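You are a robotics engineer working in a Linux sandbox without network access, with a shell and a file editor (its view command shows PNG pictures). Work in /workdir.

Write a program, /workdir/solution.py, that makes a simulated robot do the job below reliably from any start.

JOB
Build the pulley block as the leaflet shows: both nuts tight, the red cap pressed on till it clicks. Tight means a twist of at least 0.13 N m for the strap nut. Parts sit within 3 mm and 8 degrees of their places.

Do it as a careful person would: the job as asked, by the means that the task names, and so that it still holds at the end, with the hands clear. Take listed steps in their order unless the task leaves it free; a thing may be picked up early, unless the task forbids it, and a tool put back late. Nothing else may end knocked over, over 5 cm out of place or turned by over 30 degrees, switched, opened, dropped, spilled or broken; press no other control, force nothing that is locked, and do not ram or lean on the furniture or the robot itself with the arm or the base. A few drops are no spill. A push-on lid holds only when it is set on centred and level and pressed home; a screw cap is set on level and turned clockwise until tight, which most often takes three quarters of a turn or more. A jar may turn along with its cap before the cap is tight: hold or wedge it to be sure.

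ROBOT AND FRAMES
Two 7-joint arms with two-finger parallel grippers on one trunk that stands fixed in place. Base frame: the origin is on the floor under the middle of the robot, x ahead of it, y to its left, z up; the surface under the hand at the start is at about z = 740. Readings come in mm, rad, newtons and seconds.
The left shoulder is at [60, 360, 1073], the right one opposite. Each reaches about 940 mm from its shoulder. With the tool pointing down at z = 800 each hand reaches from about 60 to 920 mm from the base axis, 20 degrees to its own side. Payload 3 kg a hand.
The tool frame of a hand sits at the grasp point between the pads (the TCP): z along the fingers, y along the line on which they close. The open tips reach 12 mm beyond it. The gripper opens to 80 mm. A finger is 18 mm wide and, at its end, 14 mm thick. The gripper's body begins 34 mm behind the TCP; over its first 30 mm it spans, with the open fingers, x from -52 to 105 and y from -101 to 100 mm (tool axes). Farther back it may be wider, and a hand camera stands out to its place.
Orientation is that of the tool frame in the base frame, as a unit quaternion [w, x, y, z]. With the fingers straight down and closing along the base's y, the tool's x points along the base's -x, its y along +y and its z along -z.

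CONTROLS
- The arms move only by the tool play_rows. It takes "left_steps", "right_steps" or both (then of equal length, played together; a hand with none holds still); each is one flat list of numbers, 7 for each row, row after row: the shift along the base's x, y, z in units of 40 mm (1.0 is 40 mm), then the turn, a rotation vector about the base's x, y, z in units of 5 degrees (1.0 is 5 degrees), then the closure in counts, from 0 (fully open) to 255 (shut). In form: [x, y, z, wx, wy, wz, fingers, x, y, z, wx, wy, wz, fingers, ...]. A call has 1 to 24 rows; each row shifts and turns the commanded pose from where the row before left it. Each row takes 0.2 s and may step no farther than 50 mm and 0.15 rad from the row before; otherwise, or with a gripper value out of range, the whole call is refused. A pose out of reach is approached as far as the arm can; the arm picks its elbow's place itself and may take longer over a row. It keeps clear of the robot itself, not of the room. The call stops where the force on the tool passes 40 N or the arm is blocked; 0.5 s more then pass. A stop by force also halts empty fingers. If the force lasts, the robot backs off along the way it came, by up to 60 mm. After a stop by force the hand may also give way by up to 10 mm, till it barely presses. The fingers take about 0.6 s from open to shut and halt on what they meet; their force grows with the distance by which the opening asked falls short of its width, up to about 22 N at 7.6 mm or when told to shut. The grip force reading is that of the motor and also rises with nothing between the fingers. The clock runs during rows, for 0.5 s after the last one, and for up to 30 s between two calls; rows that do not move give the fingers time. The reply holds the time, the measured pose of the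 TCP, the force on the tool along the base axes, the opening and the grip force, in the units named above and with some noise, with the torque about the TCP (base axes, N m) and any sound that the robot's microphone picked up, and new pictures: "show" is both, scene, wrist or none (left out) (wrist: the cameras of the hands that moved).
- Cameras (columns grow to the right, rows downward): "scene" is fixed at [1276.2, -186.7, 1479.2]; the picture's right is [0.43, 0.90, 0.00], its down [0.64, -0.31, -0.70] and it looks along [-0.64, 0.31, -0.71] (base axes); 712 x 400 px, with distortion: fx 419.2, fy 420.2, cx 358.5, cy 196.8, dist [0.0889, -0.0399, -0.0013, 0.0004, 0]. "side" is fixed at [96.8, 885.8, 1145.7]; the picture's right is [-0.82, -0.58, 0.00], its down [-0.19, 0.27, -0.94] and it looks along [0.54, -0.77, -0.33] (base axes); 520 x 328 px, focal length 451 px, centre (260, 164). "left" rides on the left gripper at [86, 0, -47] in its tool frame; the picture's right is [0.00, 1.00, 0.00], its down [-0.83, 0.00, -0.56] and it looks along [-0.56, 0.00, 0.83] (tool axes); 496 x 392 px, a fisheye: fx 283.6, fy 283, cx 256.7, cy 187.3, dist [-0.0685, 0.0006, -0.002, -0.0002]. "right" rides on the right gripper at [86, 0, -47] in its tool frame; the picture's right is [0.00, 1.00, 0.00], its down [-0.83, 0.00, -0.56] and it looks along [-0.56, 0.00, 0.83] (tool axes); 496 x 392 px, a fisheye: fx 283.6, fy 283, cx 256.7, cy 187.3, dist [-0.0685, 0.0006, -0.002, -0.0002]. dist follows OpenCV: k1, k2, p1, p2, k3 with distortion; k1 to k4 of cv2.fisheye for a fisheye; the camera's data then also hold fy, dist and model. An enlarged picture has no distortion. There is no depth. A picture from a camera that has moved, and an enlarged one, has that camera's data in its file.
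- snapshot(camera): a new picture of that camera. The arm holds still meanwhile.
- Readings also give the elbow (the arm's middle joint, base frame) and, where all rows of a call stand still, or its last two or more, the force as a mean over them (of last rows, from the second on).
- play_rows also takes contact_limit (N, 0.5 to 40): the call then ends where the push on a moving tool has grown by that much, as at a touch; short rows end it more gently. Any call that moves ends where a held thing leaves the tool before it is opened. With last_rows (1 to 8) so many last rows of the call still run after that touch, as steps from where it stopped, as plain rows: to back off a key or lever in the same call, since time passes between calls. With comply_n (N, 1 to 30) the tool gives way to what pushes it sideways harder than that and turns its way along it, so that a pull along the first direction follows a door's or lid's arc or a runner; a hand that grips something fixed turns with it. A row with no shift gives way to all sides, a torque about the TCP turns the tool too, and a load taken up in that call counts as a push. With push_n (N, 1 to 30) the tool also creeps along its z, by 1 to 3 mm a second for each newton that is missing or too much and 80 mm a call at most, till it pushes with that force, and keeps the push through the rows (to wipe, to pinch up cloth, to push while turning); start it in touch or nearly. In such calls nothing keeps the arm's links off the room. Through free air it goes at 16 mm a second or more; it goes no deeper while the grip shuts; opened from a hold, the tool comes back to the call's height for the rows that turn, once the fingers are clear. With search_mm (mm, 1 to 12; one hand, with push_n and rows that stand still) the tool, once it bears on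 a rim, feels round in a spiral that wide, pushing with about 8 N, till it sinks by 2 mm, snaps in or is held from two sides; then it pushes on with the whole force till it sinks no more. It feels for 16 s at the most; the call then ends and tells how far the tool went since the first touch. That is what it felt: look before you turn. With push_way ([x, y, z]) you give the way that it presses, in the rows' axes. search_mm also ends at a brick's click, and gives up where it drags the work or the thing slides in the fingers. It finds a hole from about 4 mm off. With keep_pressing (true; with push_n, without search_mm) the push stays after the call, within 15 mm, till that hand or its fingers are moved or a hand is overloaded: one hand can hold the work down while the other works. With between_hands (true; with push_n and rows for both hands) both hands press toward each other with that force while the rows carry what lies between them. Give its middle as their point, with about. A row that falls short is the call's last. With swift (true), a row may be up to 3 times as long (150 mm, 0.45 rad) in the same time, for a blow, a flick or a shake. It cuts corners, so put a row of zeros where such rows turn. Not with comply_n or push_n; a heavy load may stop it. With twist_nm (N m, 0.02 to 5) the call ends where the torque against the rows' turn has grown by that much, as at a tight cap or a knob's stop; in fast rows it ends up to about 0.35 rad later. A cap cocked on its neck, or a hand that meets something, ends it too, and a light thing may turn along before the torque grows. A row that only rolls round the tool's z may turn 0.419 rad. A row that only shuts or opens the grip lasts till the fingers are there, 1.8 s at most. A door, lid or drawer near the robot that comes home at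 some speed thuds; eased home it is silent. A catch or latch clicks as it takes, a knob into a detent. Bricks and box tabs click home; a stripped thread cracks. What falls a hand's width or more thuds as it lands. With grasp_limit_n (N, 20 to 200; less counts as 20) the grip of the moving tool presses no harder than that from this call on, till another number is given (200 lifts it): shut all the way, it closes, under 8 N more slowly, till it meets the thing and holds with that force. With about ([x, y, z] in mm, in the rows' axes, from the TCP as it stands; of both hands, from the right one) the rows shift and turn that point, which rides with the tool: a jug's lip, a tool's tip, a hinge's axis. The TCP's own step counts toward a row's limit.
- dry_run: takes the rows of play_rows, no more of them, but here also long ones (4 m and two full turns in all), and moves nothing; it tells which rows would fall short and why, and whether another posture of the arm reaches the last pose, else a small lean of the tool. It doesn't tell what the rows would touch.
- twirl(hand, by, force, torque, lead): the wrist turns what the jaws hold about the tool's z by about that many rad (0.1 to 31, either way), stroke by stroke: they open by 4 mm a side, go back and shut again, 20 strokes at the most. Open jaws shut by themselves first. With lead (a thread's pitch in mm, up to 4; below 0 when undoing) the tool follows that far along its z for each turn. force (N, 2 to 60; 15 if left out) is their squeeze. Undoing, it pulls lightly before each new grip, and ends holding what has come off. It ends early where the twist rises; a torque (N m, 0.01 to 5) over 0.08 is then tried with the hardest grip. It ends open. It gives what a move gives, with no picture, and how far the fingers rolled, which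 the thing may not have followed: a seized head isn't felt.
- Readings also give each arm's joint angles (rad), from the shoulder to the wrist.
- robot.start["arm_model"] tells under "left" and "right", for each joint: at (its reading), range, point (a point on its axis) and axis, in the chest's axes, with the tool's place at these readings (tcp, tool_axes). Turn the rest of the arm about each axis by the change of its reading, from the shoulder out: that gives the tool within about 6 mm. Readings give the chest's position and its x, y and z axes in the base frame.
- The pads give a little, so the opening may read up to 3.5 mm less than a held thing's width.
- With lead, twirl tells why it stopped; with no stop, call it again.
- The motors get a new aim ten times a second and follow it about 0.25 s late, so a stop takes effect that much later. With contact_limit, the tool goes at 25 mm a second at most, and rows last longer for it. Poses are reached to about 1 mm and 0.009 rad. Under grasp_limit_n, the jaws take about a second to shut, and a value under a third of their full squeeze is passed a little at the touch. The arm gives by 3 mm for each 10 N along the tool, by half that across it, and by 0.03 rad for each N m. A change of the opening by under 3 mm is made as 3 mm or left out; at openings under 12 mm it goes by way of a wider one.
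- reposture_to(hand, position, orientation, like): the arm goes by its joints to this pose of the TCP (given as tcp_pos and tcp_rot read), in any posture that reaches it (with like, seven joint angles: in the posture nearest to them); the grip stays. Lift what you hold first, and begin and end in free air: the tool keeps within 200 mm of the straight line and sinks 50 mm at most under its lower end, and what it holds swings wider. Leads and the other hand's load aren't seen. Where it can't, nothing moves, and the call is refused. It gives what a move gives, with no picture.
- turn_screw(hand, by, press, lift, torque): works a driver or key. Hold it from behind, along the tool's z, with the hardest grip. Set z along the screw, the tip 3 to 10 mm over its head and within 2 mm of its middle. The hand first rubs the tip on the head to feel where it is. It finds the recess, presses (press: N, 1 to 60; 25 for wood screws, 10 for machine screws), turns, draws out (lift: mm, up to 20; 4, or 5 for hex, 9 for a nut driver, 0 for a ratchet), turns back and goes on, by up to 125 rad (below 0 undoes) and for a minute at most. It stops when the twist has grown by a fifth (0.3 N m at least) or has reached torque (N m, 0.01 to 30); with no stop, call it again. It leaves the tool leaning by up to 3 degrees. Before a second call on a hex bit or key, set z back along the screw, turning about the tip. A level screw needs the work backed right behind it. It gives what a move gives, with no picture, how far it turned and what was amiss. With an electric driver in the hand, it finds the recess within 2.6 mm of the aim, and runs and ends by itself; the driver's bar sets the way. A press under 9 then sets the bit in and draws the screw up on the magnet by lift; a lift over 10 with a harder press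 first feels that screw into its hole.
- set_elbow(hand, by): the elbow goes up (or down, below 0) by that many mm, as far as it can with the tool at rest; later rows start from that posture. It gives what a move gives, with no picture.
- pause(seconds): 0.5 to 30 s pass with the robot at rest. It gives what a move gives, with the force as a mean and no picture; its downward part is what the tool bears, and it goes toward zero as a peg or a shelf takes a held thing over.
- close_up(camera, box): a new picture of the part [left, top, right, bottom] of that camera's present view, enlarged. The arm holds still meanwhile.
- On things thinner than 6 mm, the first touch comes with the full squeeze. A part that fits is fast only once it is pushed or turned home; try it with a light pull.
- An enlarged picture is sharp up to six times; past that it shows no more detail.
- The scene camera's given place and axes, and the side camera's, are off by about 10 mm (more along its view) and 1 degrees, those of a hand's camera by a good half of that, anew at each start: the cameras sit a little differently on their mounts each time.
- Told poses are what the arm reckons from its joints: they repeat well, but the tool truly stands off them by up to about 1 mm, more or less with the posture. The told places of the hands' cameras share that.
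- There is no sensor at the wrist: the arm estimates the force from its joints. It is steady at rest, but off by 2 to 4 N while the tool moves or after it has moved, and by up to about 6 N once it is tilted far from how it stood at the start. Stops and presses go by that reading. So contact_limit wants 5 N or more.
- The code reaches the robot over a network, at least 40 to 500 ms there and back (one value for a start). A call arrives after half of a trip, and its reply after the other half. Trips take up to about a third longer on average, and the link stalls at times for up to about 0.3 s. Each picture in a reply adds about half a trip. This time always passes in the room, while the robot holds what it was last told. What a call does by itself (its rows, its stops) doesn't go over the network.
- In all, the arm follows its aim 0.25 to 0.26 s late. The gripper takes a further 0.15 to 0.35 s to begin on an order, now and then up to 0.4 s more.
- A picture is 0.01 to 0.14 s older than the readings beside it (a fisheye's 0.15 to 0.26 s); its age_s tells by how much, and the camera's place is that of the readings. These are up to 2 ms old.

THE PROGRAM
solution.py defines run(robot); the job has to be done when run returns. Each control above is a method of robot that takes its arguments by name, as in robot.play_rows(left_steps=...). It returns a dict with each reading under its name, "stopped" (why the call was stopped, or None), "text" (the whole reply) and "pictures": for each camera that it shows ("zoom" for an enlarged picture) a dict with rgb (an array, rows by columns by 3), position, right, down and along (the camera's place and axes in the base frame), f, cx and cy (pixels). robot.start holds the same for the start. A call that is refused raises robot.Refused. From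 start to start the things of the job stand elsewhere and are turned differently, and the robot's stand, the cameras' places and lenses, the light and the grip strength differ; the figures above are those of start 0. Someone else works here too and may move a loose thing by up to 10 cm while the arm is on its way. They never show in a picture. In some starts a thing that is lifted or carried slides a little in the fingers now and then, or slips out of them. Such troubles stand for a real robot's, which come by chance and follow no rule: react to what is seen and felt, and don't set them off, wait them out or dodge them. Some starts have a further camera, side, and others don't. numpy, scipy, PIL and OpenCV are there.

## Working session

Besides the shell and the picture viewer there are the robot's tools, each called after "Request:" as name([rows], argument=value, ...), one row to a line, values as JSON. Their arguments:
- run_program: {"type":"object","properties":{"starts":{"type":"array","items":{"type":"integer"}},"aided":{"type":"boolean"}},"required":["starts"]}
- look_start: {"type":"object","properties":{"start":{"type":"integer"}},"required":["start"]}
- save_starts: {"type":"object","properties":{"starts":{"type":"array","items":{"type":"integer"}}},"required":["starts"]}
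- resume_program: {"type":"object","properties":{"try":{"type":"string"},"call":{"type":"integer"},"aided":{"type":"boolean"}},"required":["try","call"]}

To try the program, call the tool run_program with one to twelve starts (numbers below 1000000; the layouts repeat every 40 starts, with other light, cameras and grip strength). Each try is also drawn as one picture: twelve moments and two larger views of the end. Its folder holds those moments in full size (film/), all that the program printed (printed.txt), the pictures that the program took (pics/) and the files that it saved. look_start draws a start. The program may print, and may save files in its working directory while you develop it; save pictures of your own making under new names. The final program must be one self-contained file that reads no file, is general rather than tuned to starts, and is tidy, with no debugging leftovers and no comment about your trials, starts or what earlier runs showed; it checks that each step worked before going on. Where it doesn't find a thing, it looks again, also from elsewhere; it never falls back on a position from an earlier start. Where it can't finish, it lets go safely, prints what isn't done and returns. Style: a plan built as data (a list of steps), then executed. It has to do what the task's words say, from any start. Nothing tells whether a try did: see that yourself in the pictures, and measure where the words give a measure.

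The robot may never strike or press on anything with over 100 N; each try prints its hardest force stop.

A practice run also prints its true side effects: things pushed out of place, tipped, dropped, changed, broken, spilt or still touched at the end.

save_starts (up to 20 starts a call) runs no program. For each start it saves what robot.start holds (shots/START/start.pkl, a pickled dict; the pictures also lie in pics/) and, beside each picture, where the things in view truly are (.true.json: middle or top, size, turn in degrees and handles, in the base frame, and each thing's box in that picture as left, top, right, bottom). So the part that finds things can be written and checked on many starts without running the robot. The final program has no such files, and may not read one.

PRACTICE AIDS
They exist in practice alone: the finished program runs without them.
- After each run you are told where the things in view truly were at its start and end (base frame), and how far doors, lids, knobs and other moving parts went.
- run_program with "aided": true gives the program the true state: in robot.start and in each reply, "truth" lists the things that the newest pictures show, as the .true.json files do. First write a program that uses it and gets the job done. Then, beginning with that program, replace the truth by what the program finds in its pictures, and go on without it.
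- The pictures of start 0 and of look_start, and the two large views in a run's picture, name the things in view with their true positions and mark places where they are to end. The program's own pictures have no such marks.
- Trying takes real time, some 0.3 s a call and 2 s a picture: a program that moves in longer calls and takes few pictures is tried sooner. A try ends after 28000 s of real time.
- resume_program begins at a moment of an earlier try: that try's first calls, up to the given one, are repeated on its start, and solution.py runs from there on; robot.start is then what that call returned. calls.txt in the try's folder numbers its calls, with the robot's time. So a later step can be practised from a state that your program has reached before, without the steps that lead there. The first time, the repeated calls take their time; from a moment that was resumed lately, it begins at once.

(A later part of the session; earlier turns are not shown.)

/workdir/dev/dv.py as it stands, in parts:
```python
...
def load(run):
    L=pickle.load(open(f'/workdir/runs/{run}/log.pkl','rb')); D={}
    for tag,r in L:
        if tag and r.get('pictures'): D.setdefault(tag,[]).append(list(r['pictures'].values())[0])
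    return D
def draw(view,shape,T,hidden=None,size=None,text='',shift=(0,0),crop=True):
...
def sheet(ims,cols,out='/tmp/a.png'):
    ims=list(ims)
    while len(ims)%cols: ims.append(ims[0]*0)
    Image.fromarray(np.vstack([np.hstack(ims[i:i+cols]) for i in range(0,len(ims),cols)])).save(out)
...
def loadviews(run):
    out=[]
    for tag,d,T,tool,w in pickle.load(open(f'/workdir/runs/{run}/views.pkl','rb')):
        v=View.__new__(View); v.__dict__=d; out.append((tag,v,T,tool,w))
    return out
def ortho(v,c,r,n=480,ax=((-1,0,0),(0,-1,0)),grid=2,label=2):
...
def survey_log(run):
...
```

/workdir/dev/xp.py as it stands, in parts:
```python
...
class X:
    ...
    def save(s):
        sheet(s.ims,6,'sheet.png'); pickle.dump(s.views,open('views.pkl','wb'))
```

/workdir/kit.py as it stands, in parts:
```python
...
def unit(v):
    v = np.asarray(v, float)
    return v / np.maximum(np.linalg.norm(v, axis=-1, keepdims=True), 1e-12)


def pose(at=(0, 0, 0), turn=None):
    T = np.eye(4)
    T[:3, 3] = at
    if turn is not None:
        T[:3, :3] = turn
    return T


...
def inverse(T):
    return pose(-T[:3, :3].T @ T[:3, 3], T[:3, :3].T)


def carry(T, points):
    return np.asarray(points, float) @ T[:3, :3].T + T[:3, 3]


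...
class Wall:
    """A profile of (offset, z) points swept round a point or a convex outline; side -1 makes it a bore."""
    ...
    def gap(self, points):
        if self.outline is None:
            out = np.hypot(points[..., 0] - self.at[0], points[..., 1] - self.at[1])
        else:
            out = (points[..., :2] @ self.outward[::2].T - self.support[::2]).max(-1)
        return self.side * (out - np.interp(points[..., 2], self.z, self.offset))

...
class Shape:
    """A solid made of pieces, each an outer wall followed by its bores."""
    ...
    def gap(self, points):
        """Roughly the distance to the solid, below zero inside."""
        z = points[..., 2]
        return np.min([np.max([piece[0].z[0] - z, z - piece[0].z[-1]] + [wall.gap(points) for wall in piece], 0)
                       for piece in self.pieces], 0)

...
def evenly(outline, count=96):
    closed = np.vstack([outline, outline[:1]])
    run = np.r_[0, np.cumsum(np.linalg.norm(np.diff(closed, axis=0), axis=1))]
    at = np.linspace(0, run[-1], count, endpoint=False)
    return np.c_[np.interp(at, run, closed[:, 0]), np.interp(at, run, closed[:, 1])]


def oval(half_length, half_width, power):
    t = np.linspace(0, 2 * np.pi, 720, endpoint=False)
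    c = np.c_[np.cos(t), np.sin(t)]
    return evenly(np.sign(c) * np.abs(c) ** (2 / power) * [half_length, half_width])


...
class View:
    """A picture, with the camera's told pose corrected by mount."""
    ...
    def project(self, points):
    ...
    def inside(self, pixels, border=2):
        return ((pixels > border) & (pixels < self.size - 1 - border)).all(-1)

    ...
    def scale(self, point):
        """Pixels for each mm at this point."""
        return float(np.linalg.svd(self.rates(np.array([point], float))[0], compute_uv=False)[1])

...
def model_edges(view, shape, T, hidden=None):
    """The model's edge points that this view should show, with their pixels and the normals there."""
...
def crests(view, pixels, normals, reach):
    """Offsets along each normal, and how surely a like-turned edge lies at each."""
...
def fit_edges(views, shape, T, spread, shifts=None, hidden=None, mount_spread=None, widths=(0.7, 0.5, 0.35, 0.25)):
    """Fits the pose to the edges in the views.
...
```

View /tmp/a.png

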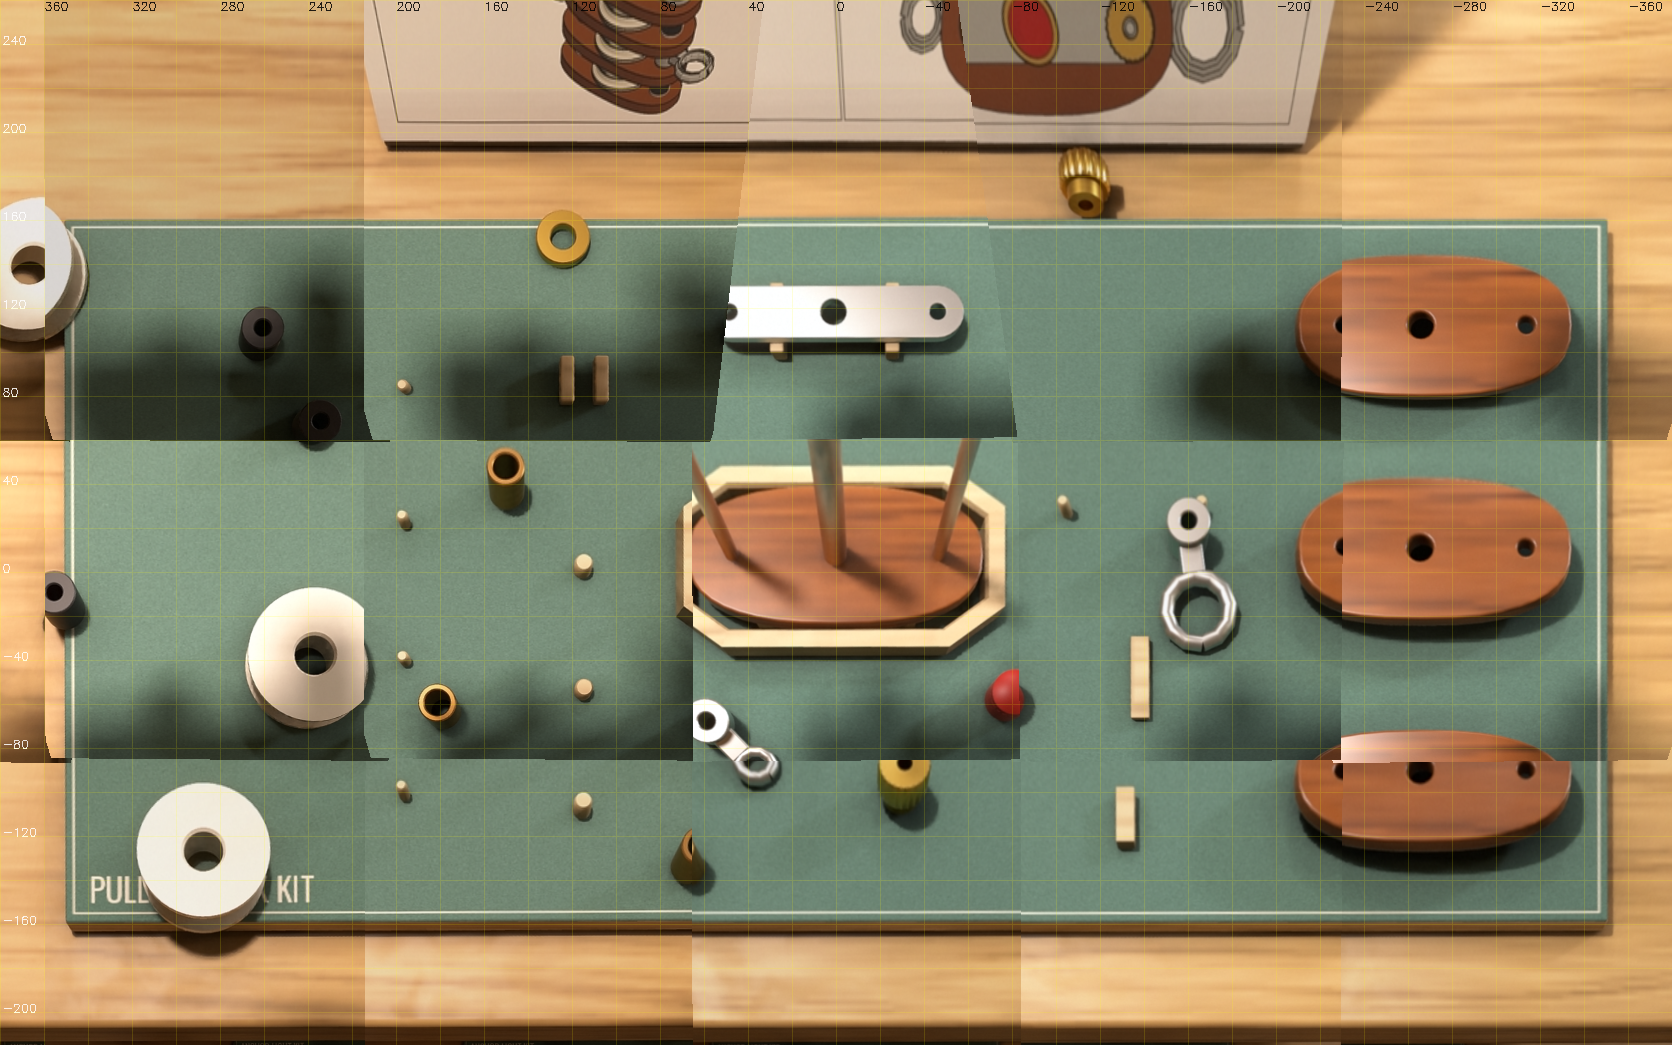

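```bash
cd /workdir; cat dev/shapefit.py | head -60; ./py - <<'E'
from dv import *
for r in ('010','011','012','013','014','015','016'):
    try: print(r,[t[0] for t in loadviews(r+'_start0')])
    except Exception as e: print(r,e)
E
```

```text
import sys
from dv import *
D=load('008_start0'); M=pickle.load(open('/tmp/M.pkl','rb'))
def ring(R,r,x,z):
    t=np.linspace(-np.pi/2,np.pi/2,7)
    return [Wall(np.c_[R+r*np.cos(t),z+r*np.sin(t)],(x,0),creases=False),Wall(np.c_[R-r*np.cos(t),z+r*np.sin(t)],(x,0),side=-1,creases=False)]
def rect(a,b): return oval(a,b,20)
def eye(R,c,b,x,RR,r,w,t,h=15): return Shape([barrel(R,h,c),bore(b,h,.5)],ring(RR,r,x,h/2),[Wall([(0,h/2-t),(0,h/2+t)],((R+x-RR)/2-1,0),rect((x-RR-R)/2+1,w))])
MOD={
'bush':('left',(626.1,260.7,750),0,lambda R,h,c,b,d:Shape([barrel(R,h,c),bore(b,h,d)]),[8,14,.5,5.4,.5]),
'spacer':('left',(616.9,342.3,749.5),0,lambda R,h,c,b,d:Shape([barrel(R,h,c),bore(b,h,d)]),[9,15,.5,3.4,.5]),
'washer':('right',(566,147,749),0,lambda R,h,c,b,d:Shape([barrel(R,h,c),bore(b,h,d)]),[12,4,.5,5.4,.5]),
'cal_left':('left',(735.5,376.3,749),0,lambda R,t,g,b,d:Shape([Wall([(R,0),(R,t),(g,7),(R,14-t),(R,14)]),bore(b,14,d)]),[28,1.3,23,8.5,1.]),
'nut':('left',(772,133,749),0,lambda R,h,k,r,b:Shape([Wall([(r,0),(r,k),(R,k+.01),(R,h)]),Wall([(b,0),(b,h)],side=-1)]),[10.5,16,6,7.5,3.1]),
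'cap':('right',(860,-71.4,749),0,lambda R,h,d,g:Shape([Wall([(R,0),(R,g-.5),(R-.5,g),(R,g+.3),(R,h),(0.1,h+d)])]),[9.5,12,2,9]),
'cal_right':('right',(609.5,-167,757),90,lambda a,b,p,c,r0,r1,d:Shape([Wall([(-c,0),(0,c),(0,7-c),(-c,7)],outline=oval(a,b,p)),bore(r0,7,d),bore(r1,7,d,(44,0)),bore(r1,7,d,(-44,0))]),[63,29.5,2.6,.8,5.5,3.6,.6]),
'strap':('left',(825,100,757),90,lambda a,b,c,r0,r1,d:Shape([Wall([(-c,0),(0,c),(0,4-c),(-c,4)],outline=stadium(a,b)),bore(r0,4,d),bore(r1,4,d,(44,0)),bore(r1,4,d,(-44,0))]),[55,11,.4,5.5,3.6,.4]),
'big':('right',(623,68,749.5),192,eye,[9,.5,3.4,33,15.5,3.5,4.5,3.]),
'small':('right',(636,130.5,750),186,eye,[9,.5,3.4,28,8.5,2.7,4.5,3.]),
}
def fine(v,S,T):
    F=fit_edges([v],S,T,[.7,.7,.7,.7,.7,.7],widths=(.25,))
    _,px,n=model_edges(v,S,F.pose); k=v.inside(px); sc=v.scale(T[:3,3]); sg=max(.7,.07*sc)
    o,s=crests(v,px[k],n[k],int(3*sg)+2)
    return (s*np.exp(-.5*(o/sg)**2)).max(1).mean(),F.pose
ims=[]
for tag in sys.argv[1:]:
    h,c,yaw,mk,p=MOD[tag]; p=np.array(p,float)
    vs=[View(q,M[h]) for q in D[tag]]
    if len(vs)>4: vs=[vs[i] for i in (0,3,4,7)]
    S=mk(*p); T=pose(c,about(UP,yaw)@about((0,1,0),{'big':6,'small':11}.get(tag,0)))
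    s=[spot(v,S,[T],7)[0] for v in vs]
    F=fit_edges(vs,S,T,[5,5,2,1,1,4],[x[2] for x in s]); Ts=[fit_edges([v],S,F.pose,[1,1,1,1,1,1])  .pose for v in vs]
    def sc(p):
        S=mk(*p); r=[fine(v,S,T) for v,T in zip(vs,Ts)]; return np.mean([a for a,_ in r]),[b for _,b in r]
    best,Ts=sc(p)
    for st in (.6,.3,.15):
        for i in range(len(p)):
            for sg in (1,-1):
                while True:
                    q=p.copy(); q[i]+=sg*st*(.15 if tag=='cal_right' and i==2 else 1)
                    if q[i]<.15: break
                    b,T2=sc(q)
                    if b>best+.002: best,p,Ts=b,q,T2
                    else: break
    print(tag,p,round(best,2),np.mean([T[:3,3] for T in Ts],0),flush=True)
    ims+=[draw(v,mk(*p),T,size=480,text=tag) for v,T in list(zip(vs,Ts))[:3:2]]
sheet(ims,4,'/tmp/%s.png'%sys.argv[1])
010 ['bush', 'bush held', 'pins', 'sheave', 'sheave held', 'pins', 'a', 'spacer', 'spacer held', 'pins', 'spacer', 'spacer held', 'pins', 'b', 'cheek', 'cheek held', 'pins', 'c']
011 ['bush', 'bush held', 'pins', 'strap', 'sheave', 'sheave held', 'pins', 'small eye', 'small eye held', 'pins', 'a', 'large eye', 'large eye held', 'pins', 'b', 'cheek', 'cheek', 'cheek held', 'pins', 'c']
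012 [Errno 2] No such file or directory: '/workdir/runs/012_start0/views.pkl'
013 ['strap', 'sheave', 'sheave held', 'pins', 'small eye', 'small eye held', 'pins', 'a', 'large eye', 'large eye held', 'pins', 'b', 'cheek', 'cheek', 'cheek held', 'pins', 'c']
014 ['strap', 'nut', 'lying', 'sheave', 'sheave held', 'pins', 'small eye', 'small eye held', 'pins', 'a', 'large eye', 'large eye held', 'pins', 'b', 'cheek', 'cheek', 'cheek held', 'pins', 'c']
015 ['bush', 'bush held', 'pins', 'sheave', 'sheave held', 'pins', 'spacer', 'spacer held', 'pins', 'lying', 'spacer', 'spacer held', 'pins', 'a', 'cheek', 'cap', 'cheek', 'cheek held', 'pins', 'strap', 'strap held', 'pins', 'c', 'nut', 'nut held', 'pins']
016 ['n', 'washer', 'washer held', 'pins', 'cap', 'cap held', 'pins']
```

```bash
cd /workdir; cat > /tmp/m.py <<'E'
from dv import *
ims=[]
cal,tiles,B,M,L=survey_log('019_start4'); J=np.array([715.5,0,749.5])
for v in (cal['right'][0],cal['right'][3]): ims.append(ortho(v,J+[0,0,11],84,n=640,grid=10,label=1))
for s in (4,): 
    c=np.array([890,-112,751.])
    v=max([v for v in tiles if v.inside(v.project(c),40)],key=lambda v:v.scale(c)); p=v.project(c).astype(int)
    ims.append(cv2.resize(np.ascontiguousarray(v.rgb[p[1]-45:p[1]+45,p[0]-45:p[0]+45][::-1,::-1]),(640,640),interpolation=cv2.INTER_CUBIC))
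V=loadviews('015_start0')
ims.append(cv2.resize(np.ascontiguousarray([t for t in V if t[0]=='nut'][0][1].rgb[::-1,::-1]),(640,640)))
V=[t for t in loadviews('014_start0') if t[0] in('cheek','strap')]
for t in V[:3:2]: ims.append(cv2.resize(np.ascontiguousarray(t[1].rgb[::-1,::-1]),(640,640)))
sheet(ims,3)
E
./py /tmp/m.py; ls runs/016_start0/film | head -3
```

```text
00_354s.png
01_372s.png
02_414s.png
```

View /tmp/a.png

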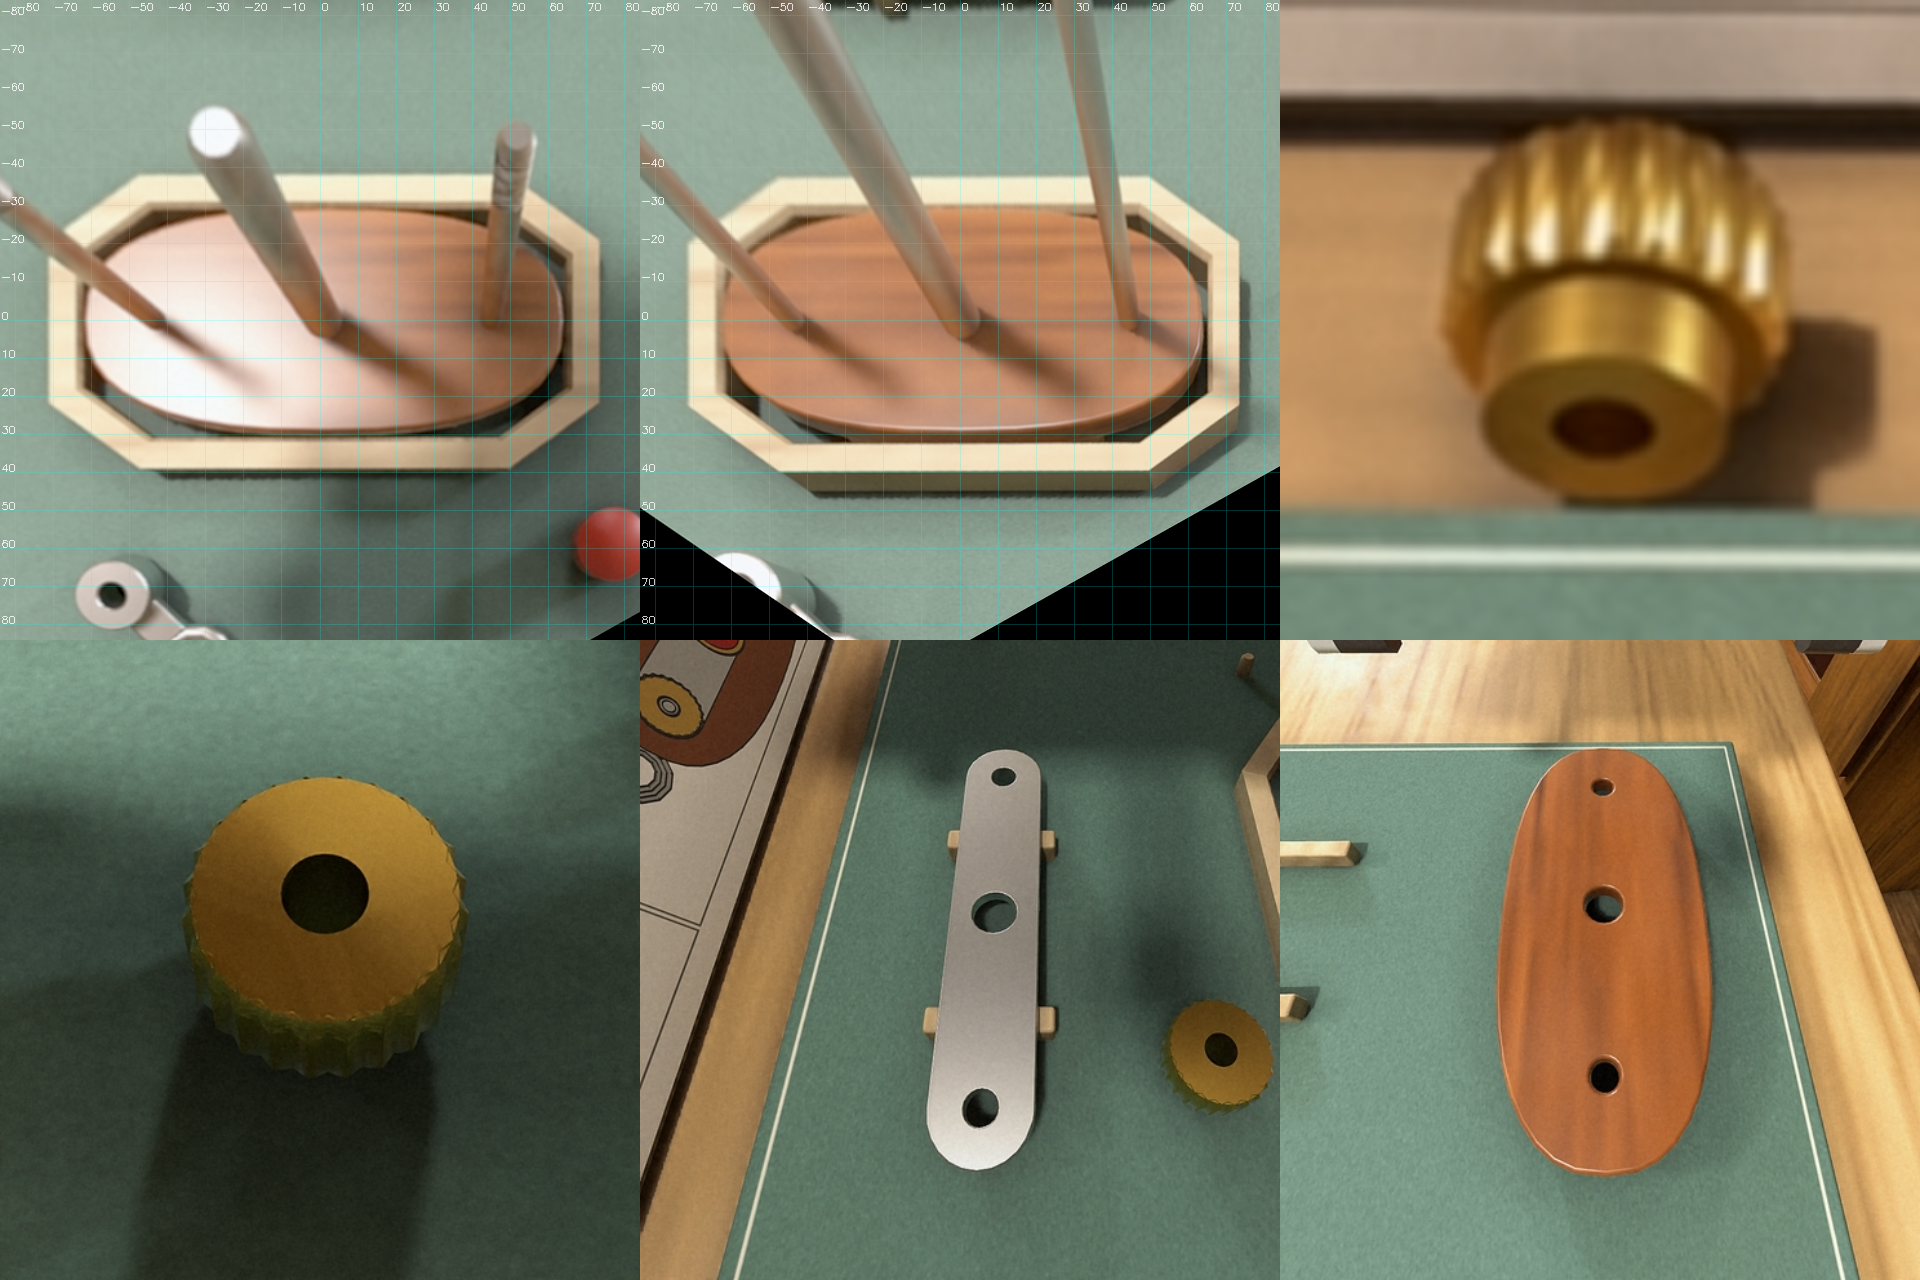

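```bash
cd /workdir; cat > /tmp/m.py <<'E'
from dv import *
def octagon(a,b,c,d): return evenly(np.array([(a,-b),(a,b),(c,d),(-c,d),(-a,b),(-a,-b),(-c,-d),(c,-d)],float),160)
def jig(a,b,c,d,e,f,g,h,z):
    return Shape([Wall([(0,0),(0,z)],outline=octagon(a,b,c,d)),Wall([(0,0),(0,z)],outline=octagon(e,f,g,h),side=-1)])
def base(top,th,L,c):
    return Shape([Wall([(5,top),(5,L-c),(3.5,L)])],*([Wall([(3,top),(3,92),(2,94)],(x,0))] for x in(44,-44)),[Wall([(-.6,top-th),(0,top-th+.6),(0,top-.6),(-.6,top)],outline=oval(63,29.5,2.56))])
def fine(v,S,T,hid=None):
    _,px,n=model_edges(v,S,T,hid); k=v.inside(px); sg=.7
    o,s=crests(v,px[k],n[k],5)
    return (s*np.exp(-.5*(o/sg)**2)).max(1).mean()
data=[]
for run,side in(('019_start4','right'),('019_start30','right'),('018_start3','left')):
    cal,tiles,B,M,L=survey_log(run)
    for v in cal[side][::2]:
        data.append((v,fit_edges([v],base(10.5,7,95,2.5),B[side],[1,1,1,.3,.3,.3]).pose))
S0=base(10.5,7,95,2.5)
def sc(p):
    S=jig(*p)
    return np.mean([fine(v,S,T,lambda v,P:(S0.gap(carry(inverse(T),P[:,None]+unit(v.eye-P)[:,None]*np.arange(1,12,2.)[:,None]))<0).any(1)) for v,T in data])
p=np.array([73,21.5,49,38.5,64.5,17.5,45.5,31.3,10.])
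best=sc(p)
for st in(.8,.4,.2):
    for i in range(len(p)):
        for sg in(1,-1):
            while True:
                q=p.copy(); q[i]+=sg*st; b=sc(q)
                if b>best+.001: best,p=b,q
                else: break
    print(p,best)
sheet([draw(v,jig(*p),T,size=600) for v,T in data[:3]],3)
E
OMP_NUM_THREADS=1 ./py /tmp/m.py; ./py - <<'E'
from PIL import Image
a=Image.open('/tmp/a.png'); b=Image.open('/workdir/runs/016_start0/film/02_414s.png').convert('RGB'); print(b.size)
W=Image.new('RGB',(1800,600+b.height)); W.paste(a,(0,0)); W.paste(b,(0,600)); W.save('/tmp/a.png')
E
```

```text
[73.  21.5 49.  38.5 65.3 16.7 45.5 31.3  9.2] 0.3817069798587011
[73.  21.9 49.4 38.9 65.3 16.7 45.5 31.3  9.2] 0.42502148183682725
[73.  21.5 49.2 38.9 65.5 16.7 45.5 31.3  9. ] 0.45005602414911766
(640, 400)
```

View /tmp/a.png

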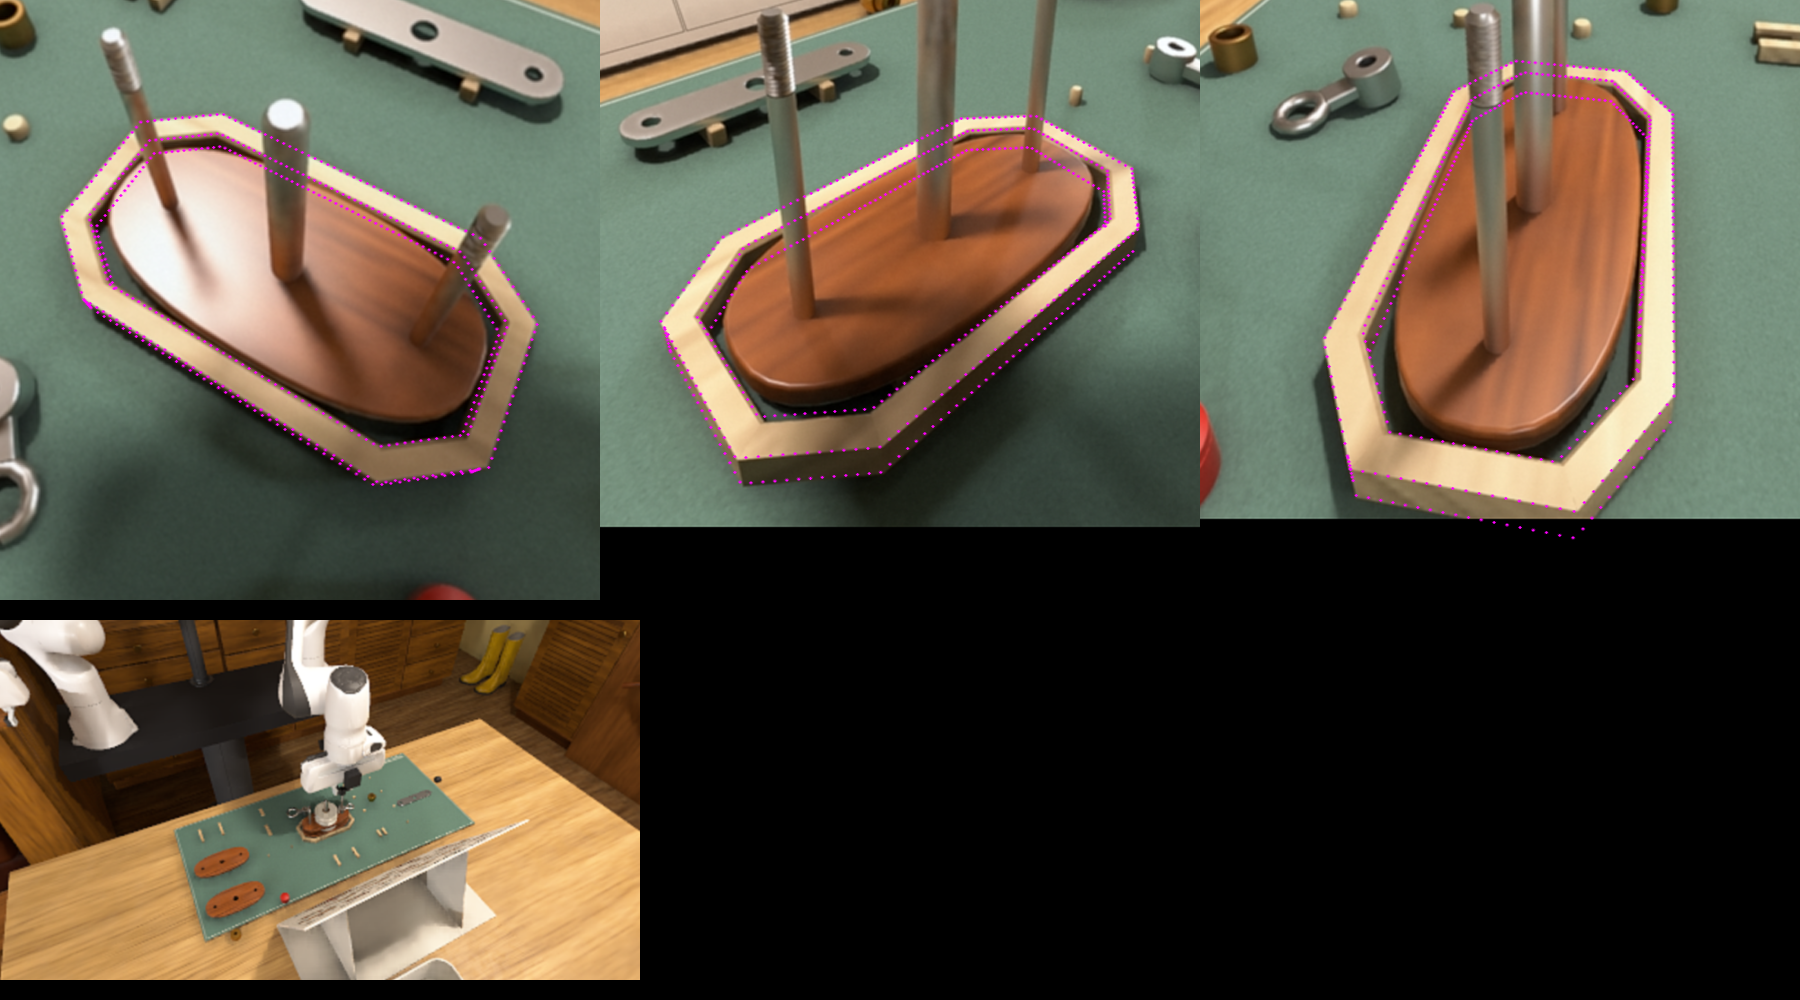

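```bash
cd /workdir; cat > /tmp/m.py <<'E'
from dv import *
ims=[]
cal,tiles,B,M,L=survey_log('018_start3'); J=np.array([615,50,749.])
S=pickle.load(open('/workdir/shots/3/start.pkl','rb'))
vl,vr=[View(S['pictures'][k],M[k]) for k in('left','right')]
for lean in (15,20,25):
    e=np.array([np.sin(np.radians(lean)),0,np.cos(np.radians(lean))]); c=J+[200,0,-9]+e*150
    a=ortho(vl,c,240,n=480,ax=(-e,(0,-1,0)),grid=30,label=1); b=ortho(vr,c,240,n=480,ax=(-e,(0,-1,0)),grid=30,label=1)
    ims.append(cv2.addWeighted(a,.5,b,.5,0))
cal,tiles,B,M,L=survey_log('019_start4'); J=np.array([715.5,0,749.5])
v=[t for t in loadviews('015_start0') if t[0]=='cheek']
ims.append(ortho(v[0][1],[610,-168,757],70,n=480,grid=10,label=1))
sheet(ims,4)
def bestviews(c,n=5):
    vs=[v for v in tiles+cal['left']+cal['right'] if v.inside(v.project(c),20)]
    return sorted(vs,key=lambda v:-v.scale(c))[:n]
def rect(a,b): return evenly(np.array([(a,-b),(a,b),(-a,b),(-a,-b)],float),60)
def fine(v,S,T):
    _,px,n=model_edges(v,S,T); k=v.inside(px); sg=.7
    o,s=crests(v,px[k],n[k],5)
    return (s*np.exp(-.5*(o/sg)**2)).max(1).mean()
def tune(mk,p,T,vs,spread):
    p=np.array(p,float)
    def sc(p):
        S=mk(*p); F=fit_edges(vs,S,T,spread,widths=(1.,.7,.35)); return F.support,F.pose
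    best,T=sc(p)
    for st in(1,.4):
      for i in range(len(p)):
        for sg in(1,-1):
            while True:
                q=p.copy(); q[i]+=sg*st; b,T2=sc(q)
                if b>best+.004: best,p,T=b,q,T2
                else: break
    return p,T[:3,3]-J,round(best,2)
for c,p in (((-55,115),(4,5)),((0,115),(4,5)),((22,197),(2.4,6)),((83,197),(2.4,6)),((28,-105),(2.4,7))):
    T=pose(J+[*c,0]); print(tune(lambda r,h:Shape([Wall([(r,0),(r,h)])]),p,T,bestviews(T[:3,3],3),[2,2,.2,.1,.1,.1]))
for c,p in (((-49,-138),(18,4,4)),((-113,-131),(14,4,5)),((85,122),(10,3,8))):
    T=pose(J+[*c,0]); print(tune(lambda a,b,h:Shape([Wall([(0,0),(0,h)],outline=rect(a,b))]),p,T,bestviews(T[:3,3],3),[2,2,.2,.1,.1,.1]))
print({str(t) for v in tiles for t in v.truth if 'nut' in t['name']})
E
OMP_NUM_THREADS=1 ./py /tmp/m.py
```

```text
(array([3.6, 6.8]), array([-54.74, 115.58,  -0.65]), 0.62)
(array([3.4, 7. ]), array([  0.06, 115.7 ,  -0.35]), 0.69)
(array([2. , 6.8]), array([ 21.06, 196.04,  -0.46]), 0.59)
(array([2. , 6.4]), array([ 83.24, 195.69,  -0.38]), 0.62)
(array([2. , 8.8]), array([  24.91, -105.21,    0.25]), 0.59)
(array([18.,  4.,  4.]), array([ -49.  , -137.99,   -0.6 ]), 0.83)
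(array([12.,  4.,  5.]), array([-114.13, -131.72,   -1.27]), 0.78)
(array([9.6, 3. , 8. ]), array([ 85.  , 123.13,  -0.22]), 0.74)
set()
```

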